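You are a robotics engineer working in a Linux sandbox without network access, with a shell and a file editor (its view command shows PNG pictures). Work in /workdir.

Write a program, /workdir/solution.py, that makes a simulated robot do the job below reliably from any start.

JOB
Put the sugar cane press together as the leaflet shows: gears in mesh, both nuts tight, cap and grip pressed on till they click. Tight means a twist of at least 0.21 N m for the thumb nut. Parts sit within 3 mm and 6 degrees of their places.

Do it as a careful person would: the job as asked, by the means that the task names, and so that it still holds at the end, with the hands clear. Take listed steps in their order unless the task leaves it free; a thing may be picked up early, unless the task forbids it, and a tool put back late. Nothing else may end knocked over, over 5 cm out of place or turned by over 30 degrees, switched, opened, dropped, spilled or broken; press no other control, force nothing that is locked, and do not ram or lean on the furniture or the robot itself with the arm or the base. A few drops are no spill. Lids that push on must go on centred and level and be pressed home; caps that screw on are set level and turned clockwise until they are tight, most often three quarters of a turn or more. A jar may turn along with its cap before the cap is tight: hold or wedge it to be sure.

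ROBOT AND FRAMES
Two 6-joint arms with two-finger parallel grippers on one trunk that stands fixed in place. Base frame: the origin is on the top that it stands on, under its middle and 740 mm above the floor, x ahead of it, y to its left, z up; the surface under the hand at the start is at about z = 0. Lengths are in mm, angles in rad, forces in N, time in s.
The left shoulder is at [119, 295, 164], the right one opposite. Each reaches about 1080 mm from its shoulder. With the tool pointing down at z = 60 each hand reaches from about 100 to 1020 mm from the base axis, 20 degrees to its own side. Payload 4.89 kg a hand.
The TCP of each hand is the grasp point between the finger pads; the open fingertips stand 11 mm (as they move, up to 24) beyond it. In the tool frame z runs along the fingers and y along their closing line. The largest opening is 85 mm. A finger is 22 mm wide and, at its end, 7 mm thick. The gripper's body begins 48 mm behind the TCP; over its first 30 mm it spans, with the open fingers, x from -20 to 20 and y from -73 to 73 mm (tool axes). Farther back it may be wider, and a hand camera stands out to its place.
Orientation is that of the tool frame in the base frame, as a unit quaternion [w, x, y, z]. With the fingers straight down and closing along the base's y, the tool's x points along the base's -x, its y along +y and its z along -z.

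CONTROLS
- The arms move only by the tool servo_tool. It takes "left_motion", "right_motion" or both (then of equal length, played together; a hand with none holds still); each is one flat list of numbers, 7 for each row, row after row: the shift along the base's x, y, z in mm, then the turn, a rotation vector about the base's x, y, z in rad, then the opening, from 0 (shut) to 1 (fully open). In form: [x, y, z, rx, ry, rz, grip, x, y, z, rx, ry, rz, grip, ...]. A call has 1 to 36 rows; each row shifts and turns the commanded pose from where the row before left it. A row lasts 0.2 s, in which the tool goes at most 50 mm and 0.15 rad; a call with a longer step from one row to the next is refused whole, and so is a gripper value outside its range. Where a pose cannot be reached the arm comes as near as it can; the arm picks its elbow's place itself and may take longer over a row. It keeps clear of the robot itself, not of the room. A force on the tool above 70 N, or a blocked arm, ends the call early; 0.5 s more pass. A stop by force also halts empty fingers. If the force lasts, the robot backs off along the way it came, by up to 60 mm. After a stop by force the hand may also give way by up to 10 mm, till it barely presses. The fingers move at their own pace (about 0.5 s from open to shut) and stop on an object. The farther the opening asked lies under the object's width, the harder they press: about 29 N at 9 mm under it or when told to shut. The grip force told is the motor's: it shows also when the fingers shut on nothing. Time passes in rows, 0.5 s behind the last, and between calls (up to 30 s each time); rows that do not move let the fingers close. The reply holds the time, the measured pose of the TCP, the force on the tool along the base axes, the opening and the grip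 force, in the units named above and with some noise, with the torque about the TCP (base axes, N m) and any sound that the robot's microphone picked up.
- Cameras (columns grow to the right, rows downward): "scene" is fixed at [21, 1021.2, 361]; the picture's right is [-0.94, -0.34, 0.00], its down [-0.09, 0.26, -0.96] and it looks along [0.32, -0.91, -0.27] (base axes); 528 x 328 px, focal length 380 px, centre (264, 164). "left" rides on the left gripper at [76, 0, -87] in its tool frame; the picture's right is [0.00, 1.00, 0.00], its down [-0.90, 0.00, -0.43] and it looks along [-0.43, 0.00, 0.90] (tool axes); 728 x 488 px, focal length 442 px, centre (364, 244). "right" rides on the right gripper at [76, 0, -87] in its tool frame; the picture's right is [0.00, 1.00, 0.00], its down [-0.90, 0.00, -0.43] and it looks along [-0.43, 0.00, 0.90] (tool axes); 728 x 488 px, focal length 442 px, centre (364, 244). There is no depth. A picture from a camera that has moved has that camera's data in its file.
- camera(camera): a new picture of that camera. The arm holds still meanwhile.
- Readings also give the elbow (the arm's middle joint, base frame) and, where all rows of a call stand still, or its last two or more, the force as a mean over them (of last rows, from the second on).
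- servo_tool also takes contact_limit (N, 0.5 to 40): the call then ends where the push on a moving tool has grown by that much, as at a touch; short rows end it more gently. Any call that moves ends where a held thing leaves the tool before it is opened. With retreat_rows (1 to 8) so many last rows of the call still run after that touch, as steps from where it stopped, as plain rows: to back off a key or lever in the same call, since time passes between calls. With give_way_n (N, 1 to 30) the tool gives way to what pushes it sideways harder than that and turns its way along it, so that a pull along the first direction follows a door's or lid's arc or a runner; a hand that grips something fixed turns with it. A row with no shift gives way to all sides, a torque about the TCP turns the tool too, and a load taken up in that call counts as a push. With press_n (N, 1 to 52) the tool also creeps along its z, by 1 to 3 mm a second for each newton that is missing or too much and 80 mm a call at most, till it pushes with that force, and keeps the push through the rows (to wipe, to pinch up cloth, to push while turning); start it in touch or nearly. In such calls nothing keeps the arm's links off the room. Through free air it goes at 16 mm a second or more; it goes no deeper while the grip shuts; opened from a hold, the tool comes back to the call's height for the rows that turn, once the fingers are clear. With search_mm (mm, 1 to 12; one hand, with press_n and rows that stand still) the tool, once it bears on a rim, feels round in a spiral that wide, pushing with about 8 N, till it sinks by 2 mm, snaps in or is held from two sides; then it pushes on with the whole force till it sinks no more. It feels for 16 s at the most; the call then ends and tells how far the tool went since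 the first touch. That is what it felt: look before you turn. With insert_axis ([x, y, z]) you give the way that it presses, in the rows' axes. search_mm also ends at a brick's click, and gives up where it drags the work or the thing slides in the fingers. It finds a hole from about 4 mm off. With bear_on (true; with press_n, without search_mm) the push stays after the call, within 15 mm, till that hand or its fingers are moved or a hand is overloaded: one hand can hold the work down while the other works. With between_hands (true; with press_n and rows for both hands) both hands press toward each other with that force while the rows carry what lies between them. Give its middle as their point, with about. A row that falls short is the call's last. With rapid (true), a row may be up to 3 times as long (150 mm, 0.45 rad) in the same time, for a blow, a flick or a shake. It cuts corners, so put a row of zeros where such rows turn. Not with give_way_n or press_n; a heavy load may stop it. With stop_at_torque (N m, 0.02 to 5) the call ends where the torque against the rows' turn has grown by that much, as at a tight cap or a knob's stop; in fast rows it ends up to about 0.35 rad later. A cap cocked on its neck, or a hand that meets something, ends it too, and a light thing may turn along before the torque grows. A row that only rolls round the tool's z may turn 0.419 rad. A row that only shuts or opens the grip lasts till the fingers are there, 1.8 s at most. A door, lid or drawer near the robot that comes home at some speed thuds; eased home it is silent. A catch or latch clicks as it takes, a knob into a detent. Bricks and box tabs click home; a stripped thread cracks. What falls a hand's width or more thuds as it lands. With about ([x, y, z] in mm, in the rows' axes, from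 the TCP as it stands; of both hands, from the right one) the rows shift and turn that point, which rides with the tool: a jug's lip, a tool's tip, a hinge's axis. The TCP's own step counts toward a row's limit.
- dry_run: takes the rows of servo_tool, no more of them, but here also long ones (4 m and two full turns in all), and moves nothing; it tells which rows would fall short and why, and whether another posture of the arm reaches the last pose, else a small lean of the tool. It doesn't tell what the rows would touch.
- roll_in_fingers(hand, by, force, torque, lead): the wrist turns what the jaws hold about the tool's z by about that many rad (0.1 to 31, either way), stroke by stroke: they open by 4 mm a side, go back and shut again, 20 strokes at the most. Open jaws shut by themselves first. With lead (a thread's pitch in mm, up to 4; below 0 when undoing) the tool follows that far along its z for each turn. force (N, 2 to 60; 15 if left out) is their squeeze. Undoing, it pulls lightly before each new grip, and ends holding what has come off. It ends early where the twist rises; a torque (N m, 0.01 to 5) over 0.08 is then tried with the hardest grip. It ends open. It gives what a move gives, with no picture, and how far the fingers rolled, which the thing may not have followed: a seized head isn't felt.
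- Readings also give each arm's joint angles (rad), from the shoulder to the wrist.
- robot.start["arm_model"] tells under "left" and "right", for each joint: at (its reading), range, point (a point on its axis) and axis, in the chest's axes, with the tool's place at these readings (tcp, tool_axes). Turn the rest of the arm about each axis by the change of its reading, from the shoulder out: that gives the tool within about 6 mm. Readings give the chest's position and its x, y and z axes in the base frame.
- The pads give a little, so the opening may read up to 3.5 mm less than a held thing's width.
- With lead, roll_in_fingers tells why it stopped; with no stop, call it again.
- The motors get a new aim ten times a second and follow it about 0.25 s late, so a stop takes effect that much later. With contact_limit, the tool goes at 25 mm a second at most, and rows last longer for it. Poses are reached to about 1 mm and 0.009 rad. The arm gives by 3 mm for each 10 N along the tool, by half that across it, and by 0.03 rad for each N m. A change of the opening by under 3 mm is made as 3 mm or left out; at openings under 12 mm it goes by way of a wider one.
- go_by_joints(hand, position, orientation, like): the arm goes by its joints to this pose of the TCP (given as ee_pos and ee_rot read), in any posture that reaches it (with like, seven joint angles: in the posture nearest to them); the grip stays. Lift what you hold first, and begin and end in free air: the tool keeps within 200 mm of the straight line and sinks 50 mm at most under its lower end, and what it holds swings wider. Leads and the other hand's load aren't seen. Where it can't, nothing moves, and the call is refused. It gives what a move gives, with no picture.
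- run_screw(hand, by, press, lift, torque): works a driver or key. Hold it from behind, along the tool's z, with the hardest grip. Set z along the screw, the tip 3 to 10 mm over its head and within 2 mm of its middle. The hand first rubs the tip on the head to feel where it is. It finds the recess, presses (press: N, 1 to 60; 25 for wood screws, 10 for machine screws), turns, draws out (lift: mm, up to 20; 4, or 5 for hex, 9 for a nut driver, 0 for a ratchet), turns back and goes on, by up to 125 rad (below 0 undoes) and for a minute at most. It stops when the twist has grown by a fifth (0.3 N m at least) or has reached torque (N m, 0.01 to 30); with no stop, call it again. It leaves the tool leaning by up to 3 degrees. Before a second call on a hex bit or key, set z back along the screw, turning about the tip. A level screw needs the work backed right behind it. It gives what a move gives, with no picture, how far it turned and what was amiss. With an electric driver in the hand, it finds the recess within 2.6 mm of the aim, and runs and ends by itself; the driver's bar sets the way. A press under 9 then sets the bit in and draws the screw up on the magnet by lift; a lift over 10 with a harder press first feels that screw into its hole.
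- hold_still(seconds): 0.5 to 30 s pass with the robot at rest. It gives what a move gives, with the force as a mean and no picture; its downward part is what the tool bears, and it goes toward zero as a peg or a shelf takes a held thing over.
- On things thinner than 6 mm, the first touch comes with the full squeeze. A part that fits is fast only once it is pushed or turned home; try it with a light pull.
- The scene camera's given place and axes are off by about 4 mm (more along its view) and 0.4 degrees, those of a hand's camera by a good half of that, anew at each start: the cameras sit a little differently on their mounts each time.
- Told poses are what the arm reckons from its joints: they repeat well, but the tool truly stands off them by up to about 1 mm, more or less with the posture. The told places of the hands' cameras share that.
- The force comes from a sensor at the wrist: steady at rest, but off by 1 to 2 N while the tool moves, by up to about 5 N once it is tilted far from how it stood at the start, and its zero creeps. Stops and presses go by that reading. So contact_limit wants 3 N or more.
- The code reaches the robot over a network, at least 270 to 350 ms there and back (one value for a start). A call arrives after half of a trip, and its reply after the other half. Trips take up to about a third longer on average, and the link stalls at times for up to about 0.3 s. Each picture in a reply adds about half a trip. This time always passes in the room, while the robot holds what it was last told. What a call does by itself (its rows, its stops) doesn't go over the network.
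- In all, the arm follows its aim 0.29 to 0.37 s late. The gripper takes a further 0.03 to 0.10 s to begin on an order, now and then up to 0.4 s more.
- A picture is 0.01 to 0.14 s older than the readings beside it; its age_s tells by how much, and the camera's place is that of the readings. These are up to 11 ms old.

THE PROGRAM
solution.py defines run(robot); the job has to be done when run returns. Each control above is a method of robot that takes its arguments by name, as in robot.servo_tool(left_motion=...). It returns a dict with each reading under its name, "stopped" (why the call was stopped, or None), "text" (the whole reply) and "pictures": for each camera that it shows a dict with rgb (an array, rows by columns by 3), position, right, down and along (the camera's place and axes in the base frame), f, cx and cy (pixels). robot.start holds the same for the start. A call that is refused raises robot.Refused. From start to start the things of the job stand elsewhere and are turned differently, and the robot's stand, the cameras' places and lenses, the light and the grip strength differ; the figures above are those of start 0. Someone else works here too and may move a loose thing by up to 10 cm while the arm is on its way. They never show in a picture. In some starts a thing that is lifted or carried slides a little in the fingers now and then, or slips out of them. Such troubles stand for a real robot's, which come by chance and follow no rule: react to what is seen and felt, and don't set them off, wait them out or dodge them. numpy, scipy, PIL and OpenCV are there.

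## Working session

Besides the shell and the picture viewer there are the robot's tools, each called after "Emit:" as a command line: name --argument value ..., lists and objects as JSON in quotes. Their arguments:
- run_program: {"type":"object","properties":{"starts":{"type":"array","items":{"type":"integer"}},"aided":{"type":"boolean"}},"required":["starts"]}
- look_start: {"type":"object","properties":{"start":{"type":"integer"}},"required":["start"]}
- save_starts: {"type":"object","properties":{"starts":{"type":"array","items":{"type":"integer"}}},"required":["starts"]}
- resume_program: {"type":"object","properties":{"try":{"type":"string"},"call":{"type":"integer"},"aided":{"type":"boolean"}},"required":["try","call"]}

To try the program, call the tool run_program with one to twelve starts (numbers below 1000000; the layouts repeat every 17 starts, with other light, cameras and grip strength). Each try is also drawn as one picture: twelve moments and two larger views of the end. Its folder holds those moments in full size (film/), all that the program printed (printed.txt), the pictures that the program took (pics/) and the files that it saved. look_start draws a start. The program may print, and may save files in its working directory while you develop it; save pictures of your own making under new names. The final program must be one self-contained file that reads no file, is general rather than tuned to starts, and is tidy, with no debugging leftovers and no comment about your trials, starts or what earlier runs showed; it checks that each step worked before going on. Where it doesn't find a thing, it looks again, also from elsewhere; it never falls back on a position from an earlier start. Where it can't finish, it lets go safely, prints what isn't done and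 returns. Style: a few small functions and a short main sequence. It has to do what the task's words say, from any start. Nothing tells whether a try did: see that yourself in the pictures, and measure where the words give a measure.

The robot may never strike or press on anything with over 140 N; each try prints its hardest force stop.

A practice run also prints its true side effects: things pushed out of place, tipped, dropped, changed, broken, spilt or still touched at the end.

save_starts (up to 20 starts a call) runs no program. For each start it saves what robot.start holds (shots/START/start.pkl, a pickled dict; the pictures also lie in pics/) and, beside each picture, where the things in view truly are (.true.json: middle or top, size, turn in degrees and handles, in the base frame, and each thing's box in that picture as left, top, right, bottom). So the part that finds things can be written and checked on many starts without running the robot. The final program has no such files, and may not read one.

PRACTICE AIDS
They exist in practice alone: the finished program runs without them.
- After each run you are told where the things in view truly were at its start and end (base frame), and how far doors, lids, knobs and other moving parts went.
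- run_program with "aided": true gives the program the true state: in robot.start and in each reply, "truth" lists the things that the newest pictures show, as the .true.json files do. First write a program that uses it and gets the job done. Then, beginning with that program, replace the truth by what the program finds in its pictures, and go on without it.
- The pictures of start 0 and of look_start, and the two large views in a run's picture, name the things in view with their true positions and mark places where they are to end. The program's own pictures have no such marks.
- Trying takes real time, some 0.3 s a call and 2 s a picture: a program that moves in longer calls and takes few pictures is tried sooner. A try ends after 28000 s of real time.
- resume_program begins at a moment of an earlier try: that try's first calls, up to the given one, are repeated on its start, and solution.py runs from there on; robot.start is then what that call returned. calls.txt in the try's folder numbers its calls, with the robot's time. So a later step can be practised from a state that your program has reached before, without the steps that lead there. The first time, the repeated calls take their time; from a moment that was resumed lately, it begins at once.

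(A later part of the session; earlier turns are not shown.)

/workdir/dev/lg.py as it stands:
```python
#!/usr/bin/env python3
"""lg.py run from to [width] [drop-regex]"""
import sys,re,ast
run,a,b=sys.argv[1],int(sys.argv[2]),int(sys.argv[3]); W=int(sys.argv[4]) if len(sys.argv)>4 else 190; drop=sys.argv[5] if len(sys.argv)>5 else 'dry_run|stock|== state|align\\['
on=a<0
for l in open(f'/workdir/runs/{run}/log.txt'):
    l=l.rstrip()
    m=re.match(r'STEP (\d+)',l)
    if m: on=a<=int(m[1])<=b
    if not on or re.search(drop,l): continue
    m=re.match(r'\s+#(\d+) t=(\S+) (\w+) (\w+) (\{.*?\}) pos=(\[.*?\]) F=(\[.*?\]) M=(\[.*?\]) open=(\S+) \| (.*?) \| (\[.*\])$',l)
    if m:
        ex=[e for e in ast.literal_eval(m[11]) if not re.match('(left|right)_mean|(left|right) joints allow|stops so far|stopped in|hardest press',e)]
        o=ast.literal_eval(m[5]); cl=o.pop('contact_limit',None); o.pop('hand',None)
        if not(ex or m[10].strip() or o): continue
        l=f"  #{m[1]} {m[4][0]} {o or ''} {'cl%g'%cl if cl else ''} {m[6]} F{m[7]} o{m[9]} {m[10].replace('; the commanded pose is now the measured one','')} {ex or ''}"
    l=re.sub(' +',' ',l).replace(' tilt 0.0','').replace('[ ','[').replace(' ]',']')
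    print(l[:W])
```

```bash
cd /workdir && python3 dev/lg.py 026_start16 13 13 260 'dry_run|== state'; echo; python3 dev/lg.py 026_start17 13 13 260 'dry_run|== state'
```

```text
STEP 13 nut 118.0
 #530 plan left nut mid [478.12 29.03 7.] yaw 0.0 from [572.36 -0.75 26.87 -0. -0. 2.63] room [4.61 15.76 37.87] to [380.27 -68.38 157.87] [0. 0. 0.03] room [16.61 25. inf] 196cpu
 #538 examine nut mid [468.48 39.8 7.] yaw 180.0 tilt 180.0 moved [-9.64 10.77 0.] 180deg clear 0.05
Trying again: the nut does not lie as it seemed to.
 #603 take_stock nut 22 views 52s
 new rack mid [409.12 391.29 8.5] yaw -83.4
 new nut mid [515.08 91.38 7.] yaw 0.0
 gone rack mid [396.83 391.98 8.5] yaw -93.8
 gone nut mid [468.48 39.8 7.] yaw 180.0 tilt 180.0
 truth set()
 #606 plan left nut mid [515.08 91.38 7.] yaw 0.0 from [561.25 -0.63 26.87 0. -0. 0.4] room [4.61 25. inf] to [380.27 -68.38 157.87] [0. 0. 0.03] room [16.61 25. inf] 255cpu
 #614 examine nut mid [516.31 92.37 7.] yaw 0.0 moved [1.23 0.99 0.] 0deg clear 0.53
 #620 load moved [-0.01 0.01 -2.] 0.0deg
 #626 l cl4 [379.9, -68.6, 169.3] F[0.0, -0.5, 0.6] o28.0 touch 
 #626 entered turn 0 above seat [-0.11 -0.41 13.3]
 #627 l {'by': 31, 'torque': 0.3, 'lead': 2.0} [379.7, -67.0, 166.8] F[0.5, -1.0, 0.0] o41.6 ['fingers rolled=18.326', 'strokes=7']
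 #628 l {'by': 31, 'torque': 0.3, 'lead': 2.0} [379.8, -68.1, 163.0] F[0.0, -1.1, 0.2] o41.6 ['fingers rolled=15.708', 'strokes=6']
 #629 l {'by': 31, 'torque': 0.3, 'lead': 2.0} [379.9, -68.4, 162.5] F[0.3, -0.5, 0.2] o41.2 the twist at the wrist rose to the torque asked for ['fingers rolled=6.301', 'strokes=5']
 #629 let go nut mid [380.14 -68.34 144.5] yaw 10.6 tilt 0.6
Trying again: the nut did not run down tight.
 #699 take_stock nut 20 views 36s
 new nut mid [621.62 230.03 31.6] yaw -3.4 tilt 90.0
 truth set()
 plan: none [] 295cpu
 plan: none ['nut mid [621.62 230.03 31.6] yaw -3.4 tilt 90.0'] 295cpu
 plan: none ['nut mid [621.62 230.03 31.6] yaw -3.4 tilt 90.0'] 295cpu
 #702 plan left nut mid [621.62 230.03 31.6] yaw -3.4 tilt 90.0 from [406.97 -0.45 44.08 0.71 0.29 -0.04] room [2.05 6.42 13.5] to [515. 144.35 26.25] [-0.55 0.54 -2.37] room [13.51 11.59 inf] 307cpu
 #710 examine nut mid [613.99 235.89 25.83] yaw -1.4 tilt 118.0 moved [-7.63 5.86 -5.78] 152deg clear 0.38
Trying again: the nut does not lie as it seemed to.
 #774 take_stock nut 26 views 49s
 new nut mid [707.89 14.1 159.31] yaw 173.7 tilt 90.0
 gone nut mid [613.99 235.89 25.83] yaw -1.4 tilt 118.0
 truth set()
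 plan: none [] 362cpu
 plan: none ['nut mid [707.89 14.1 159.31] yaw 173.7 tilt 90.0'] 363cpu
 plan: none ['nut mid [707.89 14.1 159.31] yaw 173.7 tilt 90.0'] 363cpu
 plan: none ['nut mid [707.89 14.1 159.31] yaw 173.7 tilt 90.0'] 380cpu
 plan: none ['nut mid [707.89 14.1 159.31] yaw 173.7 tilt 90.0'] 381cpu
 plan: none ['nut mid [707.89 14.1 159.31] yaw 173.7 tilt 90.0'] 391cpu
 plan: none ['nut mid [707.89 14.1 159.31] yaw 173.7 tilt 90.0'] 392cpu
Trying again: there was no room to take the nut.
 #840 take_stock nut 26 views 45s
 new nut mid [380.27 -68.42 148.92] yaw -90.0
 gone nut mid [707.89 14.1 159.31] yaw 173.7 tilt 90.0
 truth set()
 #841 plan right nut mid [380.27 -68.42 148.92] yaw -90.0 from [475.52 0.83 168.79 0. -0. 0.02] room [17.11 25. inf] to [380.22 -68.12 157.87] [0. -0. 0.02] room [16.61 25. inf] 440cpu
 #849 examine nut mid [380.74 -68.57 139.] yaw -89.9 tilt 3.6 moved [0.48 -0.16 -9.92] 4deg clear 0.65
 #860 r cl6 [379.6, -67.7, 159.5] F[-1.7, -0.4, -0.4] o27.6 touch 
 #861 r cl8 [379.6, -67.7, 159.5] F[-1.9, -1.4, 0.0] o27.6 touch 
 #862 r cl8 [379.6, -67.6, 159.5] F[-2.3, 0.4, -0.3] o27.6 touch 
 #863 r cl8 [379.6, -67.6, 159.5] F[-1.5, -1.4, 0.1] o27.6 touch 
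 #864 r cl8 [379.6, -67.7, 159.6] F[-1.3, -0.8, 0.2] o27.6 touch 
 #865 r cl8 [379.5, -67.7, 159.6] F[-2.1, -0.8, 0.2] o27.6 touch 
 #866 r cl8 [379.5, -67.7, 159.6] F[-2.0, 0.4, 0.1] o27.6 touch 
 #867 r cl4 [379.5, -67.7, 159.6] F[-1.1, 0.8, 0.0] o27.6 touch 
 #867 entered turn 0 above seat [0.36 -0.04 0.86]
 #868 r {'by': 31, 'torque': 0.3, 'lead': 2.0} [379.5, -67.8, 159.6] F[-1.5, -0.4, -0.1] o41.2 the twist at the wrist rose to the torque asked for ['fingers rolled=0.0', 'strokes=2']
 #868 let go nut mid [380.39 -68.06 138.85] yaw -95.5 tilt 3.0

STEP 13 nut 118.0
 plan: none ['nut mid [276. 454.79 7.] yaw 0.0'] 661cpu
 #2027 plan left nut mid [276. 454.79 7.] yaw 0.0 from [294.74 0.34 28.66 -0.31 -0.15 0.02] room [3.98 25. inf] to [452.29 480.3 28.66] [0.16 0.3 2.48] room [5.77 25. inf] 662cpu
 #2035 examine nut mid [276.74 456.5 7.] yaw 0.0 moved [0.74 1.71 0.] 0deg clear 0.63 true [276.0, 456.0, 7.0] yaw -33.0 tilt 0
 #2047 load moved [-0.41 -0.01 1.13] 0.0deg
 #2049 l cl4 [452.7, 481.3, 28.4] F[0.6, 0.1, 0.0] o27.3 touch 
 #2049 let go nut mid [455.33 485.91 5.71] yaw -165.3 tilt 0.3
 #2052 plan left nut mid [455. 485. 7.] yaw -165.0 from [400.21 0.16 26.87 -0. 0. -1.33] room [3.71 25. inf] to [380.36 -68.98 157.87] [0. 0. 0.02] room [16.61 25. inf] 664cpu
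 #2060 examine nut mid [456.59 487.22 7.] yaw -165.0 moved [1.59 2.22 0.] 0deg clear 0.67 true [456.0, 487.0, 7.0] yaw 163.0 tilt 0
 #2076 l cl4 [380.6, -69.1, 168.7] F[-0.2, 0.5, -0.6] o28.1 touch 
 #2076 entered turn 0 above seat [0.12 0.23 12.2]
 #2077 l {'by': 31, 'torque': 0.3, 'lead': 2.0} [380.4, -68.6, 164.2] F[0.0, -0.3, -0.5] o41.5 ['fingers rolled=18.326', 'strokes=7']
 #2078 l {'by': 31, 'torque': 0.3, 'lead': 2.0} [379.3, -68.5, 162.4] F[0.2, -0.1, -0.7] o41.5 ['fingers rolled=15.708', 'strokes=6']
 #2079 l {'by': 31, 'torque': 0.3, 'lead': 2.0} [379.8, -68.6, 160.9] F[-0.4, -0.7, -0.6] o42.0 the twist at the wrist rose to the torque asked for ['fingers rolled=6.318', 'strokes=5']
 #2079 let go nut mid [379.52 -68.55 142.4] yaw 56.0 tilt 0.5
Trying again: the nut did not run down tight.
 #2149 take_stock nut 20 views 26s
 new nut mid [707.62 14.51 160.9] yaw 172.5 tilt 90.0 true [380.0, -68.0, 138.0] yaw -168.0 tilt 0
 truth {('thumb nut', (380.0, 168.0, 138.0), 123.0, 0), ('thumb nut', (380.0, -68.0, 138.0), -168.0, 0)}
 plan: none [] 694cpu
 plan: none ['nut mid [707.62 14.51 160.9] yaw 172.5 tilt 90.0'] 694cpu
 plan: none ['nut mid [707.62 14.51 160.9] yaw 172.5 tilt 90.0'] 694cpu
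 plan: none ['nut mid [707.62 14.51 160.9] yaw 172.5 tilt 90.0'] 703cpu
 plan: none ['nut mid [707.62 14.51 160.9] yaw 172.5 tilt 90.0'] 703cpu
 plan: none ['nut mid [707.62 14.51 160.9] yaw 172.5 tilt 90.0'] 712cpu
 plan: none ['nut mid [707.62 14.51 160.9] yaw 172.5 tilt 90.0'] 712cpu
Trying again: there was no room to take the nut.
 #2215 take_stock nut 24 views 28s
 new nut mid [752.42 730.58 13.77] yaw 149.1 tilt 90.0 true [380.0, 168.0, 138.0] yaw 123.0 tilt 0
 gone nut mid [707.62 14.51 160.9] yaw 172.5 tilt 90.0
 truth {('thumb nut', (380.0, 168.0, 138.0), 123.0, 0), ('thumb nut', (380.0, -68.0, 138.0), -168.0, 0)}
 plan: none [] 743cpu
 #2218 plan left nut mid [752.42 730.58 13.77] yaw 149.1 tilt 90.0 from [677.16 0.63 27.83 0.25 -0.59 1.3] room [3.71 25. inf] to [447.97 497.18 18.7] [-0.12 -0.76 -0.85] room [5.96 25. inf] 745cpu
 #2226 examine nut mid [752.45 732.54 13.77] yaw 133.8 tilt 90.0 moved [0.03 1.95 -0.] 15deg clear 0.16 true [380.0, 168.0, 138.0] yaw 123.0 tilt 0
Trying again: the nut does not lie as it seemed to.
 #2290 take_stock nut 26 views 41s
 new nut mid [380.75 -67.54 147.19] yaw -89.9 true [380.0, -68.0, 138.0] yaw -168.0 tilt 0
 gone nut mid [752.45 732.54 13.77] yaw 133.8 tilt 90.0
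 truth {('thumb nut', (380.0, 168.0, 138.0), 123.0, 0), ('thumb nut', (380.0, -68.0, 138.0), -168.0, 0)}
 #2291 plan right nut mid [380.75 -67.54 147.19] yaw -89.9 from [476.5 0.83 167.06 0. -0. 0.02] room [15.79 25. inf] to [380.62 -68.65 157.87] [0. -0. 0.02] room [16.61 25. inf] 791cpu
 #2299 examine nut mid [379.56 -68.82 138.69] yaw -89.9 tilt 2.4 moved [-1.19 -1.29 -8.49] 2deg clear 0.66 true [380.0, -68.0, 138.0] yaw -168.0 tilt 0
 #2307 r cl6 [379.1, -68.2, 158.8] F[-1.2, -1.7, 0.6] o27.3 touch 
 #2308 r cl8 [379.1, -68.2, 158.9] F[-1.1, -1.2, 0.3] o27.3 touch 
 #2309 r cl8 [379.1, -68.2, 158.9] F[-0.8, -0.9, 0.6] o27.3 touch 
 #2310 r cl8 [379.1, -68.2, 159.0] F[-1.3, -2.4, 0.9] o27.3 touch 
 #2311 r cl8 [379.1, -68.2, 159.0] F[-0.7, -0.3, 0.7] o27.3 touch 
 #2312 r cl8 [379.1, -68.2, 159.0] F[-1.6, -2.1, 0.4] o27.3 touch 
 #2313 r cl8 [379.1, -68.2, 159.1] F[-1.0, -1.9, 0.5] o27.3 touch 
 #2314 r cl4 [379.0, -68.1, 159.1] F[-1.5, -1.0, 1.3] o27.3 touch 
 #2314 entered turn 0 above seat [-1.09 -0.21 1.88]
 #2315 r {'by': 31, 'torque': 0.3, 'lead': 2.0} [379.3, -68.2, 159.0] F[-1.1, -0.8, 0.4] o41.2 the twist at the wrist rose to the torque asked for ['fingers rolled=0.017', 'strokes=2']
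 #2315 let go nut mid [379.72 -68.48 139.77] yaw -94.2 tilt 1.2
```

```bash
cd /workdir && python3 dev/lg.py 026_start10 16 16 250 'dry_run|== state|truth'; echo; python3 dev/lg.py 026_start17 15 15 250 'dry_run|== state|truth'; echo;  python3 dev/lg.py 026_start21 16 16 250 'dry_run|== state|truth'
```

```text
STEP 16 gear 0
 plan: none ['gear mid [239.62 320.1 7.] yaw -3.1'] 414cpu
 #1090 plan left gear mid [239.62 320.1 7.] yaw -3.1 from [277.02 -0.3 25.38 -0.3 -0.17 -0.] room [5.72 25. 41.79] to [381.16 145.96 158.38] [-0.3 0.17 0.75] room [14.8 25. inf] 414cpu
 #1098 locate[see_mate] drive roller mid [379.85 149.29 100.24] yaw -37.4 moved [-0.23 -0.72 1.24] clear 0.54 true [380.0, 150.0, 99.0] yaw -99.0 tilt 0
 #1106 examine gear mid [239.41 320.13 7.] yaw -2.9 moved [-0.21 0.04 0.] 0deg clear 0.47 true [240.0, 320.0, 7.0] yaw 177.0 tilt 0
 #1113 load moved [0.55 0. -1.5] 0.0deg
 #1115 entered turn 0 above seat [0.25 0.06 18.49]
 #1119 l cl7 [381.2, 145.9, 170.0] F[0.3, 0.2, -3.7] o53.6 touch 
 #1120 l {'press_n': 10, 'search_mm': 3, 'insert_axis': [0, 0, -1]} [380.9, 145.2, 160.5] F[0.6, -0.9, 1.7] o53.6 stopped in row 1 (left hand): it sank and bears again, or is held from two sides ['the left tool went since the first touch=[-0.4, -0.1,
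 #1121 l cl7 [381.0, 145.2, 160.4] F[0.4, -0.2, 1.5] o53.6 touch 
 #1122 l {'press_n': 10, 'search_mm': 3, 'insert_axis': [0, 0, -1]} [379.9, 145.3, 160.2] F[-3.1, -0.2, 9.3] o53.6 ['the left tool went since the first touch=[-0.9, 0.2, -0.2]']
 #1123 l cl7 [380.2, 145.3, 159.7] F[0.4, -0.7, -1.2] o53.6 touch 
 #1124 l {'press_n': 10, 'search_mm': 3, 'insert_axis': [0, 0, -1]} [379.8, 146.1, 159.9] F[1.4, -2.2, 0.7] o53.6 stopped in row 1 (left hand): it sank and bears again, or is held from two sides ['the left tool went since the first touch=[-1.0, 0.9, 
Trying again: the gear does not go down to its seat.
 #1127 l cl4 [242.8, 321.3, 28.1] F[-0.3, -0.5, -2.2] o53.6 touch 
 #1127 let go gear mid [238.85 320.45 12.09] yaw -3.1 tilt 0.1
 #1193 take_stock gear 20 views 38s
 plan: none ['gear mid [237.95 320.83 7.] yaw -2.1'] 462cpu
 #1196 plan left gear mid [237.95 320.83 7.] yaw -2.1 from [289.27 -0.45 25.38 -0.34 -0.05 0.32] room [5.72 22.91 33.64] to [378.99 145.96 158.38] [-0.2 0.28 1.24] room [15.65 25. inf] 462cpu
 #1204 locate[see_mate] drive roller mid [379.15 149.41 100.62] yaw -29.6 moved [-0.7 0.12 0.38] clear 0.57 true [380.0, 150.0, 99.0] yaw -88.0 tilt 0
 #1212 examine gear mid [238.87 320.98 7.] yaw -2.4 moved [0.91 0.15 -0.] 0deg clear 0.52 true [239.0, 321.0, 7.0] yaw 178.0 tilt 0
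 #1224 load moved [0.54 -0.01 -1.5] 0.0deg
 #1229 entered turn 0 above seat [0.25 0.11 18.36]
 #1231 l cl7 [378.7, 145.1, 157.8] F[0.1, 0.2, 1.3] o53.6 touch 
 #1231 let go gear mid [379.68 149.01 141.27] yaw -89.7 tilt 0.4
 #1240 locate[install] gear mid [378.78 148.84 141.55] yaw -89.6 moved [-0.38 -0.57 1.55] clear 0.61 true [380.0, 149.0, 140.0] yaw 90.0 tilt 0

STEP 15 gear 48
 plan: none ['gear mid [226.22 525.4 7.] yaw -0.4', 'gear mid [181.3 386.47 7.] yaw -0.0'] 803cpu
 #2361 plan left gear mid [226.22 525.4 7.] yaw -0.4 from [282.34 0.63 25.38 -0.34 -0.05 0.33] room [5.72 25. inf] to [383.89 -1.07 158.38] [-0.32 -0.11 -0.11] room [6.64 25. inf] 804cpu
 #2369 locate[see_mate] side roller mid [379.59 1.73 89.68] yaw 163.3 moved [-0.66 0.71 -0.32] clear 0.57 true [380.0, 2.0, 90.0] yaw -137.0 tilt 0
 #2378 examine gear mid [227.19 526.89 7.] yaw -0.2 moved [0.97 1.49 0.] 0deg clear 0.50 true [226.0, 527.0, 7.0] yaw 0.0 tilt 0
 #2385 load moved [2.14 -0. -2.18] 4.4deg
 #2388 entered turn 0 above seat [0.19 0.12 8.87]
 #2390 l cl7 [385.3, -1.6, 160.3] F[-0.8, -1.0, -2.5] o53.1 touch 
 #2391 l {'press_n': 10, 'search_mm': 3, 'insert_axis': [0, 0, -1]} [386.8, -3.1, 160.3] F[-1.8, 0.4, -2.9] o53.1 stopped in row 1 (left hand): it sank and bears again, or is held from two sides ['the left tool went since the first touch=[1.7, -1.8, 
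 #2392 l cl7 [386.7, -3.1, 160.3] F[-1.4, -0.3, -2.9] o53.1 touch 
 #2393 l {'press_n': 10, 'search_mm': 3, 'insert_axis': [0, 0, -1]} [384.2, -1.8, 160.2] F[-0.4, -0.8, -2.6] o53.1 stopped in row 1 (left hand): it sank and bears again, or is held from two sides ['the left tool went since the first touch=[-2.6, 1.7,
 #2394 l cl7 [384.4, -1.9, 160.2] F[-0.2, -1.3, -2.8] o53.1 touch 
 #2395 l {'press_n': 10, 'search_mm': 3, 'insert_axis': [0, 0, -1]} [384.9, -4.0, 160.2] F[0.5, 0.6, -3.7] o53.1 stopped in row 1 (left hand): it sank and bears again, or is held from two sides ['the left tool went since the first touch=[0.5, -2.1, 0
Trying again: the gear does not go down to its seat.
 #2398 l cl4 [231.7, 531.1, 28.0] F[-1.4, -0.6, -2.9] o53.1 touch 
 #2398 let go gear mid [227.03 526.35 12.66] yaw -0.1 tilt 0.1
 #2464 take_stock gear 20 views 19s
 plan: none ['gear mid [227.43 526.11 7.] yaw 0.6', 'gear mid [181.06 386.03 7.] yaw 0.2'] 830cpu
 #2467 plan left gear mid [227.43 526.11 7.] yaw 0.6 from [282.53 0.48 25.38 -0.33 0.07 0.67] room [5.72 25. inf] to [382.35 -2.61 158.38] [-0.34 0.04 0.31] room [19.75 25. inf] 830cpu
 #2475 locate[see_mate] side roller mid [380.59 1.19 89.93] yaw 168.1 moved [1. -0.54 0.25] clear 0.52 true [380.0, 2.0, 90.0] yaw -134.0 tilt 0
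 #2484 examine gear mid [228.07 527.02 7.] yaw 0.6 moved [0.63 0.91 0.] 0deg clear 0.47 true [227.0, 527.0, 7.0] yaw 0.0 tilt 0
 #2496 load moved [2.81 -0. -3.08] 1.0deg
 #2498 entered turn 0 above seat [0.41 0.42 9.72]
 #2502 l cl7 [384.0, -4.2, 159.1] F[-1.0, -0.6, -1.7] o53.1 touch 
 #2503 l {'press_n': 10, 'search_mm': 3, 'insert_axis': [0, 0, -1]} [380.9, -4.2, 159.0] F[1.2, 0.5, -2.2] o53.1 stopped in row 1 (left hand): it sank and bears again, or is held from two sides ['the left tool went since the first touch=[-3.1, 0.0, -
 #2504 l cl7 [381.0, -4.2, 159.0] F[0.1, -0.3, -1.4] o53.1 touch 
 #2505 l {'press_n': 10, 'search_mm': 3, 'insert_axis': [0, 0, -1]} [383.6, -2.3, 159.0] F[-1.6, -2.1, -2.0] o53.1 stopped in row 1 (left hand): it sank and bears again, or is held from two sides ['the left tool went since the first touch=[2.8, 1.9, 
 #2506 l cl7 [383.6, -2.4, 159.0] F[-1.3, -0.9, -1.6] o53.1 touch 
 #2507 l {'press_n': 10, 'search_mm': 3, 'insert_axis': [0, 0, -1]} [380.6, -4.1, 159.4] F[2.3, -0.2, -1.8] o53.1 stopped in row 1 (left hand): it sank and bears again, or is held from two sides ['the left tool went since the first touch=[-3.2, -1.4,
Trying again: the gear does not go down to its seat.
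 #2511 l cl4 [233.7, 528.6, 25.9] F[-1.0, -0.8, -4.2] o53.1 touch 
 #2511 let go gear mid [227.71 526.93 10.89] yaw 0.6 tilt 0.3
 #2577 take_stock gear 20 views 16s
 plan: none ['gear mid [181.06 386.4 7.] yaw 0.4', 'gear mid [228.22 525.97 7.] yaw 0.8'] 854cpu
 #2580 plan left gear mid [228.22 525.97 7.] yaw 0.8 from [283.22 0.48 25.38 -0.34 0.07 -2.48] room [5.72 25. inf] to [378.15 -2.62 158.38] [-0.18 0.29 -1.89] room [19.73 25. inf] 854cpu
 #2588 locate[see_mate] side roller mid [380.35 0.89 90.53] yaw 166.3 moved [-0.25 -0.3 0.6] clear 0.50 true [380.0, 2.0, 90.0] yaw -134.0 tilt 0
 #2596 examine gear mid [228.73 527.92 7.] yaw 0.7 moved [0.51 1.96 0.] 0deg clear 0.56 true [228.0, 527.0, 7.0] yaw 0.0 tilt 0
 #2603 load moved [-0.42 -0.01 -1.13] 0.0deg
 #2607 entered turn 0 above seat [-0.03 0.25 9.59]
 #2609 l cl7 [378.2, -2.7, 158.9] F[-0.5, 0.5, 0.1] o53.6 touch 
 #2609 let go gear mid [380.21 0.87 141.49] yaw -133.6 tilt 0.2
 #2618 locate[install] gear mid [380.63 0.99 140.66] yaw -133.8 moved [0.29 0.1 0.66] clear 0.58 true [381.0, 2.0, 140.0] yaw -134.0 tilt 0

STEP 16 gear 0
 plan: none ['gear mid [133.76 248.53 7.] yaw -1.2'] 324cpu
 #755 plan left gear mid [133.76 248.53 7.] yaw -1.2 from [285.01 -0.81 25.62 -0.43 -0.25 -0.03] room [5.46 25. inf] to [378.98 -5.89 158.62] [-0.37 0.34 0.9] room [15.51 25. inf] 325cpu
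 #763 locate[see_mate] drive roller mid [380.75 0.24 99.26] yaw 58.0 moved [0.96 0.08 0.26] clear 0.54 true [380.0, 0.0, 99.0] yaw -3.0 tilt 0
 #771 examine gear mid [134.51 248.75 7.] yaw -1.3 moved [0.74 0.22 0.] 0deg clear 0.49 true [134.0, 249.0, 7.0] yaw -31.0 tilt 0
 #777 load moved [2.9 -0. -3.05] 0.1deg
 #782 entered turn 0 above seat [-0.33 -0.24 17.8]
 #786 l cl7 [382.5, -6.4, 158.4] F[-1.0, 0.2, -0.8] o53.6 touch 
 #787 l {'press_n': 10, 'search_mm': 3, 'insert_axis': [0, 0, -1]} [380.5, -7.4, 158.5] F[0.4, 1.1, -1.8] o53.6 stopped in row 1 (left hand): it sank and bears again, or is held from two sides ['the left tool went since the first touch=[-1.9, -0.8, 0
 #788 l cl7 [380.7, -7.4, 158.5] F[-0.4, 0.3, -1.2] o53.6 touch 
 #789 l {'press_n': 10, 'search_mm': 3, 'insert_axis': [0, 0, -1]} [380.9, -7.1, 158.5] F[5.7, 4.4, 5.9] o53.3 ['the left tool went since the first touch=[0.2, 0.3, 0.0]']
 #790 l cl7 [381.1, -7.1, 158.6] F[0.1, 0.2, -1.7] o53.3 touch 
 #791 l {'press_n': 10, 'search_mm': 3, 'insert_axis': [0, 0, -1]} [383.2, -4.6, 158.7] F[-2.0, -0.5, -1.7] o53.3 stopped in row 1 (left hand): it sank and bears again, or is held from two sides ['the left tool went since the first touch=[1.6, 2.5, 0
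Trying again: the gear does not go down to its seat.
 #794 l cl4 [140.6, 247.3, 26.4] F[0.1, 1.1, -2.4] o53.3 touch 
 #794 let go gear mid [133.92 249.15 11.91] yaw 28.6 tilt 0.3
 #860 take_stock gear 20 views 42s
 plan: none ['gear mid [134.02 248.67 7.] yaw 29.1'] 379cpu
 #863 plan left gear mid [134.02 248.67 7.] yaw 29.1 from [308.9 -1.02 25.62 -0.49 -0.11 0.2] room [5.46 25. inf] to [378.98 -5.89 158.62] [-0.37 0.34 0.9] room [15.51 25. inf] 379cpu
 #871 locate[see_mate] drive roller mid [380.8 0.14 98.46] yaw 42.1 moved [0.04 -0.1 -0.79] clear 0.48 true [380.0, 0.0, 99.0] yaw -27.0 tilt 0
 #879 examine gear mid [134.5 248.77 7.] yaw 29.2 moved [0.48 0.1 0.] 0deg clear 0.51 true [134.0, 249.0, 7.0] yaw -31.0 tilt 0
 #890 load moved [1.29 -0. -1.81] 4.0deg
 #892 l cl4 [380.3, -7.2, 181.9] F[-2.0, -0.6, -1.2] o53.3 touch 
 #898 l cl4 [382.7, -7.0, 182.6] F[-1.4, 0.2, -1.5] o53.3 touch 
 #906 l cl4 [378.3, -6.4, 177.2] F[-2.4, -0.8, -3.1] o53.3 touch 
 #910 l cl4 [380.1, -8.0, 182.0] F[-1.7, 0.3, -0.8] o53.3 touch 
 #914 l cl4 [380.4, -6.7, 182.0] F[-1.6, -0.5, -1.0] o53.3 touch 
 #922 l cl4 [380.3, -6.2, 181.5] F[-1.1, -0.3, -3.3] o54.0 touch 
 #931 l cl4 [380.1, -7.2, 175.4] F[-0.9, 0.1, -0.7] o54.0 touch 
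 #931 entered turn 0 above seat [-0.42 -0.05 19.59]
 #935 l cl7 [378.7, -7.1, 166.4] F[-1.0, -0.6, -4.9] o54.0 touch 
 #936 l {'press_n': 10, 'search_mm': 3, 'insert_axis': [0, 0, -1]} [378.3, -5.8, 157.2] F[-2.0, -1.3, -0.4] o54.0 stopped in row 1 (left hand): it sank and bears again, or is held from two sides ['the left tool went since the first touch=[-0.7, 1.5, 
 #937 l cl7 [378.3, -6.0, 157.1] F[-1.6, -1.1, -0.4] o54.0 touch 
 #937 let go gear mid [380.6 1.11 141.38] yaw -29.0 tilt 1.9
 #946 locate[install] gear mid [380.47 -0.07 142.05] yaw -27.6 moved [-0.33 -0.21 2.05] clear 0.58 true [380.0, 0.0, 140.0] yaw -88.0 tilt 0
```

```bash
cd /workdir && for d in runs/026_start* ; do awk -v d=${d##*_} '/^STEP/{s=$3} /load moved/{sub(/.*load moved/,""); gsub(/ +/," "); a[s]=a[s] $0} END{for(k in a) print k, d, a[k]}' $d/log.txt; done | sort | cut -c1-200; echo; grep -h "let go gear" runs/026_*/log.txt | awk '{print $8,$9}' | tr '\n' ' '
```

```text
bushing start10  [-0.01 0.01 -1.6 ] 0.0deg [-0. 0. -2.] 0.0deg [-1.2 0. 2.08] 0.0deg
bushing start12  [ 0. 0.01 -1.2 ] 0.0deg [ 0. -0. -1.2] 0.0deg [-0. 0. -2.] 0.0deg
bushing start15  [ 0. 0.01 -1.2 ] 0.0deg [ 1.88 0.01 -0.26] 0.7deg
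bushing start16  [-0. -0. -1.6] 0.0deg
bushing start17  [-0.2 -0. -1.18] 0.0deg [-0.02 0. -1.2 ] 0.0deg [-3.06 -0.01 2.57] 0.0deg
cap start10  [-0. 0.01 -2. ] 0.0deg
cap start15  [0. 0.01 1.2 ] 0.0deg
cap start17  [-0. 0. -1.2] 0.0deg
cap start20  [-0. -0. -1.2] 0.0deg
cap start8  [-0.27 -0. 1.58] 0.0deg
crank start12  [-0.01 0.01 -1.2 ] 0.0deg
crank start16  [ 0.79 0. -1.39] 0.0deg
crank start17  [ 0.67 0. -1.88] 0.0deg
crank start20  [-0.11 0.03 10.18] 13.5deg
drive start12  [-2.07 -0. 2.44] 0.0deg
gear start10  [ 0.55 0. -1.5 ] 0.0deg [ 0.54 -0.01 -1.5 ] 0.0deg
gear start15  [ 0.2 -0. -1.18] 0.0deg
gear start16  [ 0.27 -0. -1.58] 0.0deg [ 0.34 -0.01 -1.97] 0.0deg [ 0.8 0. -1.39] 0.0deg
gear start17  [ 2.14 -0. -2.18] 4.4deg [ 2.81 -0. -3.08] 1.0deg [-0.42 -0.01 -1.13] 0.0deg [ 3.54 -0. -3.46] 0.6deg
gear start20  [ 1.28 -0. -1.54] 0.0deg
gear start21  [ 1.24 -0.01 -0.66] 3.9deg [ 2.9 -0. -3.05] 0.1deg [ 1.29 -0. -1.81] 4.0deg
gear start8  [ 0.41 -0. -1.13] 0.0deg
grip start10  [-1.73 0.01 1. ] 0.0deg
grip start16  [-1.38 -0.01 0.81] 0.0deg
grip start17  [-1.38 -0.01 0.81] 0.0deg
grip start20  [-1.38 -0. 0.8 ] 0.0deg [-0.01 -0.01 3.2 ] 0.0deg
grip start21  [0.03 0. 1.39] 1.9deg
nut start10  [-0. -0. -1.2] 0.0deg
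nut start12  [-0.01 -0. -1.2 ] 0.0deg [ 0.01 -0. -1.6 ] 0.0deg
nut start16  [-0.01 0.01 -2. ] 0.0deg
nut start17  [-0.41 -0.01 1.13] 0.0deg
nut start20  [-0.6 -0. 1.04] 0.0deg [ 0. -0. -1.2] 0.0deg
nut start8  [ 0. 0. -1.6] 0.0deg
pan start17  [ 0.01 -0. -1.6 ] 0.0deg
pan start21  [-2.31 -0. 5.55] 6.0deg
plate start10  [-0. 0. -1.6] 0.0deg
plate start17  [-0.02 0. 3.2 ] 0.0deg
plate start8  [ 0.01 0. -1.6 ] 0.0deg
side start10  [-0. -0.01 -1.6 ] 0.0deg [ 0. 0. -2.] 0.0deg
side start12  [-4.8 -0.21 4.24] 1.1deg [-1.83 0. 1.55] 0.0deg
side start16  [-1.67 0. -1.22] 0.7deg
side start17  [-1.73 0.01 1. ] 0.0deg [-0.01 0. -1.2 ] 0.0deg
side start20  [ 0. -0.01 -1.2 ] 0.0deg
side start21  [-2.81 -0. 3.03] 0.4deg [ 0.01 0.01 -1.6 ] 0.0deg
spacer start10  [-0.68 -0. 2.9 ] 5.9deg
washer start10  [ 0. -0.01 -2. ] 0.0deg
washer start16  [-0. -0.01 -1.6 ] 0.0deg
washer start21  [ 0.01 0. -1.2 ] 0.0deg [-0.01 0.01 -1.6 ] 0.0deg

140.9 ] 139.8 ] 12.09] yaw 141.27] yaw 139.9 ] 140.7 ] 139.89] yaw 139.6 ] 140.2 ] 141.2 ] 142. ] 142.2 ] 141.91] yaw 141.1 ] 12.66] yaw 10.89] yaw 141.49] yaw 12.22] yaw 140.2 ] -101.61 140.8 -197.66 140.6 9.41] yaw -149.79 140.6 140.7 ] 142.42] yaw 11.91] yaw 141.38] yaw 140.8 ] 140.3 ] 141.09] yaw 
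```

```bash
cd /workdir && python3 dev/lg.py 026_start17 7 9 230 'dry_run|== state|entered|locate.install|cl7|cl4' | cut -c1-230; echo; python3 dev/lg.py 026_start10 7 7 230 'dry_run|== state' | head -12
```

```text
STEP 7 bushing -48.0
 #710 plan right bushing mid [469.73 66.59 7.] yaw 0.0 from [636.06 0.87 29.75 -0. 0. -2.48] room [7.64 7.5 31.81] to [380.06 97.35 148.75] [-0. 0. -2.61] room [5.59 12.64 inf] 295cpu
 #718 examine bushing mid [469.09 66.4 7.] yaw 0.0 moved [-0.64 -0.19 0.] 0deg clear 0.80 true [470.0, 68.0, 7.0] yaw 144.0 tilt 0
 #729 r [467.9, 66.2, 197.9] F[-1.0, -1.0, -0.1] o0.0 stopped in row 7 (right hand): the held thing left the tool ['heard=thud']
Trying again: the bushing has slipped out of the fingers.
 #795 take_stock bushing 20 views 31s
 new bushing mid [471.4 162.79 12.07] yaw 115.0 tilt 66.5 true [471.0, 163.0, 12.0] yaw -147.0 tilt 67
 truth {('bronze bushing', (113.0, -160.0, 7.0), -129.0, 0), ('bronze bushing', (471.0, 163.0, 12.0), -147.0, 67), ('bronze bushing', (305.0, 155.0, 7.0), 64.0, 0)}
 plan: none ['bushing mid [305.52 153.72 7.] yaw 0.0', 'bushing mid [114.02 -160.38 7.] yaw 0.0'] 373cpu
 #1128 plan left bushing mid [305.52 153.72 7.] yaw 0.0 from [291.48 -0.99 32.08 0.26 0.23 -0.23] room [7.54 24.95 inf] to [375.41 99.71 151.08] [0.32 0.11 0.04] room [7.6 25. inf] 377cpu
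 #1136 examine bushing mid [305.84 154.33 7.] yaw 0.0 moved [0.32 0.62 0.] 0deg clear 0.62 true [305.0, 155.0, 7.0] yaw 64.0 tilt 0
 #1155 l cl7 [375.5, 99.9, 155.0] F[-0.9, 1.0, 2.1] o28.4 touch 
 #1155 let go bushing mid [380.71 96.86 130.11] yaw -15.1 tilt 0.1
STEP 8 bushing 0.0
 plan: none ['bushing mid [114.02 -160.38 7.] yaw 0.0'] 406cpu
 #1368 plan right bushing mid [114.02 -160.38 7.] yaw 0.0 from [330.46 1.17 32.08 -0.27 0.2 0.21] room [7.54 25. inf] to [384.02 53.18 151.08] [-0.34 0.05 -0.04] room [7.55 24.88 inf] 409cpu
 #1376 examine bushing mid [111.92 -155.11 7.] yaw 0.0 moved [-2.1 5.27 0.] 0deg clear 0.05 true [48.0, -113.0, 7.0] yaw -133.0 tilt 0
Trying again: the bushing does not lie as it seemed to.
 #1442 take_stock bushing 24 views 51s
 new bushing mid [47.74 -113.33 7.] yaw 0.0 true [48.0, -113.0, 7.0] yaw -133.0 tilt 0
 new bushing mid [380.03 97.2 136.38] yaw 180.0 tilt 180.0 true [380.0, 98.0, 126.0] yaw 47.0 tilt 0
 gone bushing mid [111.92 -155.11 7.] yaw 0.0
 gone bushing mid [471.4 162.79 12.07] yaw 115.0 tilt 66.5
 truth {('bronze bushing', (471.0, 163.0, 12.0), -147.0, 67), ('bronze bushing', (48.0, -113.0, 7.0), -133.0, 0), ('bronze bushing', (380.0, 98.0, 126.0), 47.0, 0)}
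 plan: none [] 464cpu
 plan: none [] 464cpu
 plan: none ['bushing mid [380.03 97.2 136.38] yaw 180.0 tilt 180.0'] 466cpu
 plan: none ['bushing mid [380.03 97.2 136.38] yaw 180.0 tilt 180.0'] 468cpu
 #1445 plan left bushing mid [380.03 97.2 136.38] yaw 180.0 tilt 180.0 from [331.62 -0.89 160.95 0.47 0.18 0.04] room [4.23 23.22 inf] to [515. 55.43 22.63] [-0.68 0.54 0.52] room [11.47 24.27 inf] 485cpu
 #1453 examine bushing mid [379.76 97.16 136.83] yaw 180.0 tilt 180.0 moved [-0.27 -0.04 0.45] 0deg clear 0.43 true [380.0, 98.0, 126.0] yaw 47.0 tilt 0
Trying again: the fingers missed the bushing.
 #1527 take_stock bushing 20 views 26s
 new bushing mid [471.28 162.78 12.07] yaw 113.3 tilt 66.5 true [471.0, 163.0, 12.0] yaw -147.0 tilt 67
 gone bushing mid [379.76 97.16 136.83] yaw 180.0 tilt 180.0
 truth {('bronze bushing', (471.0, 163.0, 12.0), -147.0, 67), ('bronze bushing', (380.0, 98.0, 126.0), 48.0, 0), ('bronze bushing', (48.0, -113.0, 7.0), -133.0, 0)}
 plan: none ['bushing mid [48.32 -113.01 7.] yaw 0.0'] 515cpu
 #1677 plan right bushing mid [48.32 -113.01 7.] yaw 0.0 from [276.06 1.5 31.3 0.11 0.13 -1.36] room [7.62 17.64 43.55] to [382.96 49.36 150.3] [-0.11 0.14 -2.47] room [6.54 23.25 inf] 531cpu
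 #1685 examine bushing mid [47.27 -113.76 7.] yaw 0.0 moved [-1.05 -0.76 0.] 0deg clear 0.75 true [48.0, -113.0, 7.0] yaw -133.0 tilt 0
 #1696 load moved [-0.2 -0. -1.18] 0.0deg
 #1699 r cl7 [383.7, 49.6, 154.1] F[-1.3, -0.8, 1.3] o28.7 touch 
 #1699 let go bushing mid [380.39 49.64 131.2] yaw 45.2 tilt 0.1
STEP 9 bushing 48.0
 plan: none [] 533cpu
 plan: none [] 533cpu
 plan: none ['bushing mid [471.28 162.78 12.07] yaw 113.3 tilt 66.5'] 535cpu
 plan: none ['bushing mid [471.28 162.78 12.07] yaw 113.3 tilt 66.5'] 537cpu
 #1711 plan left bushing mid [471.28 162.78 12.07] yaw 113.3 tilt 66.5 from [513.61 -0.45 30.8 -0.14 -0.19 0.89] room [2.43 10.76 inf] to [542.31 113.99 31.2] [0.01 -0.01 0.72] room [18.95 25. inf] 552cpu
 #1719 examine bushing mid [471.41 162.88 12.07] yaw 113.2 tilt 66.5 moved [0.13 0.1 0.] 0deg clear 0.64 true [471.0, 163.0, 12.0] yaw -147.0 tilt 67
 #1727 load moved [-0.02 0. -1.2] 0.0deg
 #1729 l cl4 [542.7, 113.3, 31.3] F[0.1, -0.6, 0.2] o28.4 touch 
 #1729 let go bushing mid [545.29 109.5 13.29] yaw 86.2 tilt 66.3
 plan: none [] 556cpu
 plan: none [] 556cpu
 #1732 plan left bushing mid [545. 110. 12.07] yaw 86.1 tilt 66.5 from [532.21 -0.53 29.58 0.15 -0.09 0.77] room [5.9 25. inf] to [515. -23.13 20.7] [-0.68 0.48 0.5] room [9.32 25. inf] 560cpu
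 #1740 examine bushing mid [543.07 107.59 12.07] yaw 89.9 tilt 66.5 moved [-1.93 -2.41 -0.] 3deg clear 0.64 true [543.0, 109.0, 12.0] yaw -146.0 tilt 67
 #1745 l [515.0, -23.2, 98.0] F[0.2, 0.2, -4.1] o0.0 stopped in row 27 (left hand): the held thing left the tool ['heard=thud']
Trying again: the bushing has slipped out of the fingers.
 #1813 take_stock bushing 20 views 27s
 new bushing mid [529.51 -60.27 7.] yaw 180.0 tilt 180.0 true [529.0, -59.0, 7.0] yaw -147.0 tilt 180
 truth {('bronze bushing', (380.0, 50.0, 126.0), -88.0, 0), ('bronze bushing', (380.0, 98.0, 126.0), 48.0, 0), ('bronze bushing', (529.0, -59.0, 7.0), -147.0, 180)}
 plan: none [] 591cpu
 plan: none [] 591cpu
 plan: none ['bushing mid [529.51 -60.27 7.] yaw 180.0 tilt 180.0'] 593cpu
 plan: none ['bushing mid [529.51 -60.27 7.] yaw 180.0 tilt 180.0'] 595cpu
 #1814 plan right bushing mid [529.51 -60.27 7.] yaw 180.0 tilt 180.0 from [442.63 0.51 30.71 0.55 0.33 -0.71] room [5.81 25. 54.31] to [515. 78.71 24.96] [-0.64 -0.42 -0.54] room [11.58 25. inf] 610cpu
 #1822 examine bushing mid [528.72 -60.59 7.] yaw 180.0 tilt 180.0 moved [-0.79 -0.32 0.] 0deg clear 0.70 true [529.0, -59.0, 7.0] yaw -147.0 tilt 180
 #1831 load moved [-3.06 -0.01 2.57] 0.0deg
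 #1833 r cl4 [515.3, 79.1, 26.6] F[-2.5, -3.7, 2.2] o21.2 touch 
 #1833 let go bushing mid [515.27 55.4 12.22] yaw 179.8 tilt 89.9
Trying again: the bushing had to be tipped over.
 #1901 take_stock bushing 20 views 35s
 new bushing mid [518.6 76.68 7.] yaw 0.0 true [518.0, 77.0, 7.0] yaw 100.0 tilt 0
 gone bushing mid [515. 55. 14.47] yaw 180.0 tilt 90.0
 truth {('bronze bushing', (380.0, 50.0, 126.0), -88.0, 0), ('bronze bushing', (380.0, 98.0, 126.0), 48.0, 0), ('bronze bushing', (518.0, 77.0, 7.0), 100.0, 0)}
 #1904 plan left bushing mid [518.6 76.68 7.] yaw 0.0 from [572.8 -0.64 29.75 0. -0. 0.38] room [7.64 25. inf] to [380.24 1.02 148.75] [0. -0. 0.65] room [7.64 25. inf] 651cpu
 #1912 examine bushing mid [518.53 76.51 7.] yaw 0.0 moved [-0.07 -0.17 0.] 0deg clear 0.69 true [518.0, 77.0, 7.0] yaw 100.0 tilt 0
 #1928 l cl7 [380.0, 0.6, 152.7] F[0.0, -0.1, 0.5] o28.7 touch 
 #1928 let go bushing mid [379.91 0.73 129.6] yaw -29.5 tilt 0.1

STEP 7 bushing -48.0
 #675 plan right bushing mid [345.56 -104.34 7.] yaw 0.0 from [425.59 0.84 29.75 0. -0. -0.01] room [7.64 25. inf] to [379.76 198.03 148.75] [0. 0. -0.41] room [7.64 25. inf] 315cpu
 #683 examine bushing mid [346.9 -99.26 7.] yaw 0.0 moved [1.34 5.08 0.] 0deg clear 0.02 true [284.0, -91.0, 7.0] yaw -140.0 tilt 0
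Trying again: the bushing does not lie as it seemed to.
 #749 take_stock bushing 24 views 48s
 new bushing mid [283.95 -91.34 7.] yaw 0.0 true [284.0, -91.0, 7.0] yaw -140.0 tilt 0
 gone bushing mid [346.9 -99.26 7.] yaw 0.0
 truth {('bronze bushing', (284.0, -91.0, 7.0), -140.0, 0), ('bronze bushing', (247.0, 221.0, 7.0), 62.0, 0), ('bronze bushing', (223.0, 397.0, 7.0), -176.0, 0)}
 #750 plan right bushing mid [283.95 -91.34 7.] yaw 0.0 from [397.65 0.97 29.75 0. -0. 0.11] room [7.64 25. inf] to [379.76 198.03 148.75] [0. 0. -0.41] room [7.64 25. inf] 367cpu
 #758 examine bushing mid [283.63 -91.69 7.] yaw 0.0 moved [-0.31 -0.36 0.] 0deg clear 0.74 true [284.0, -91.0, 7.0] yaw -140.0 tilt 0
 #764 load moved [-0.01 0.01 -1.6] 0.0deg
 #772 entered turn 0 above seat [-0.22 -0.21 7.3]
```

```bash
cd /workdir && grep -h dry_run runs/026_start17/log.txt | sed -n '1,12p;300,306p' | cut -c1-260; echo; grep -h dry_run runs/026_*/log.txt | sed 's/.*dry_run: //; s/[0-9.]\+/N/g' | cut -c1-150 | sort | uniq -c | sort -rn | head
```

```text
   #422 dry_run: left hand would fall short: row 13, 14, 15, 16, 17, 18, 19, 20, 21 (row 13: the arm would meet the other arm; short by 34.0 mm and 0.0 rad; another posture of the arm reaches the last pose)
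   #423 dry_run: left hand would fall short: row 12, 13, 14, 15, 16, 17, 18, 19, 20 (row 12: the arm would meet the other arm; short by 9.0 mm and 0.0 rad; another posture of the arm reaches the last pose)
   #424 dry_run: left hand would fall short: row 12, 13, 14, 15, 16, 17, 18, 19, 20, 21, 22 (row 12: the arm would meet the other arm; short by 28.0 mm and 0.035 rad; another posture of the arm reaches the last pose)
   #425 dry_run: left hand would fall short: row 8, 9, 10, 11, 12, 13, 14, 15, 16 (row 8: the arm would meet the other arm; short by 26.0 mm and 0.035 rad; another posture of the arm reaches the last pose)
   #426 dry_run: left hand would fall short: row 12, 13, 14, 15, 16, 17, 18, 19 (row 12: the arm would meet the other arm; short by 24.0 mm and 0.035 rad; another posture of the arm reaches the last pose)
   #427 dry_run: left hand would fall short: row 13, 14, 15, 16, 17, 18, 19 (row 13: the arm would meet the other arm; short by 23.0 mm and 0.035 rad; another posture of the arm reaches the last pose)
   #428 dry_run: left hand would fall short: row 13, 14, 15, 16, 17, 18, 19 (row 13: the arm would meet the other arm; short by 21.0 mm and 0.035 rad; another posture of the arm reaches the last pose)
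   #429 dry_run: left hand would fall short: row 13, 14, 15, 16, 17, 18, 19, 21, 22 (row 13: the arm would meet the other arm; short by 34.0 mm and 0.0 rad; another posture of the arm reaches the last pose)
   #430 dry_run: left hand would fall short: row 12, 13, 14, 15, 16, 17, 18, 19, 20, 21, 22 (row 12: the arm would meet the other arm; short by 9.0 mm and 0.0 rad; another posture of the arm reaches the last pose)
   #431 dry_run: left hand would fall short: row 8, 9, 10, 11, 12, 13, 14, 15, 16 (row 8: the arm would meet the other arm; short by 24.0 mm and 0.035 rad; another posture of the arm reaches the last pose)
   #432 dry_run: left hand would fall short: row 8, 9, 10, 11, 12, 13, 14, 15, 16, 17 (row 8: the arm would meet the other arm; short by 26.0 mm and 0.035 rad; another posture of the arm reaches the last pose)
   #433 dry_run: left hand would fall short: row 12, 13, 14, 15, 16, 17, 18, 19, 20 (row 12: the arm would meet the other arm; short by 24.0 mm and 0.035 rad; another posture of the arm reaches the last pose)
   #809 dry_run: left hand would fall short: row 12, 13, 14, 15, 16, 17, 18, 19, 20 (row 12: the arm would meet the other arm; short by 23.0 mm and 0.035 rad; another posture of the arm reaches the last pose)
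   #810 dry_run: left hand would fall short: row 13, 14, 15, 16, 17, 18, 19, 20 (row 13: the arm would meet the other arm; short by 21.0 mm and 0.035 rad; another posture of the arm reaches the last pose)
   #811 dry_run: left hand would fall short: row 13, 14, 15, 16, 17, 18, 19, 20 (row 13: the arm would meet the other arm; short by 21.0 mm and 0.035 rad; another posture of the arm reaches the last pose)
   #812 dry_run: left hand would fall short: row 9, 10, 11, 12, 13, 14, 15, 16 (row 9: the arm would meet the other arm; short by 50.0 mm and 0.0 rad; another posture of the arm reaches the last pose)
   #813 dry_run: left hand would fall short: row 8, 9, 10, 11, 12, 13, 14, 15, 16, 17 (row 8: the arm would meet the other arm; short by 12.0 mm and 0.017 rad; another posture of the arm reaches the last pose)
   #814 dry_run: left hand would fall short: row 8, 9, 10, 11, 12, 13, 14, 15, 16, 17 (row 8: the arm would meet the other arm; short by 24.0 mm and 0.035 rad; another posture of the arm reaches the last pose)
   #815 dry_run: left hand would fall short: row 8, 9, 10, 11, 12, 13, 14, 15, 16, 17, 18 (row 8: the arm would meet the other arm; short by 25.0 mm and 0.035 rad; another posture of the arm reaches the last pose)

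   1260 right hand would fall short: row N, N (row N: the arm would meet the robot's body; short by N mm and N rad; another posture of the arm reaches the las
    672 right hand would fall short: row N (row N: the arm would meet the robot's body; short by N mm and N rad; another posture of the arm reaches the last p
    470 right hand would fall short: row N, N, N (row N: the arm would meet the robot's body; short by N mm and N rad; another posture of the arm reaches the 
    215 left hand would fall short: row N, N, N, N, N, N, N, N, N (row N: the arm would meet the other arm; short by N mm and N rad; another posture of the ar
    208 left hand would fall short: row N, N, N, N, N, N, N, N, N, N (row N: the arm would meet the other arm; short by N mm and N rad; another posture of the
    152 left hand would fall short: row N, N, N, N, N, N, N, N (row N: the arm would meet the other arm; short by N mm and N rad; another posture of the arm r
    145 left hand would fall short: row N, N, N, N, N, N, N, N, N, N, N (row N: the arm would meet the other arm; short by N mm and N rad; another posture of 
    129 right hand would fall short: row N, N, N, N, N, N, N, N, N, N (row N: the arm would meet the other arm; short by N mm and N rad; another posture of th
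    124 right hand would fall short: row N, N, N, N, N, N, N, N, N, N, N (row N: the arm would meet the other arm; short by N mm and N rad; another posture of
    122 left hand would fall short: row N, N, N, N, N, N, N, N (row N: the arm would meet the robot's body; short by N mm and N rad; another posture of the ar
```

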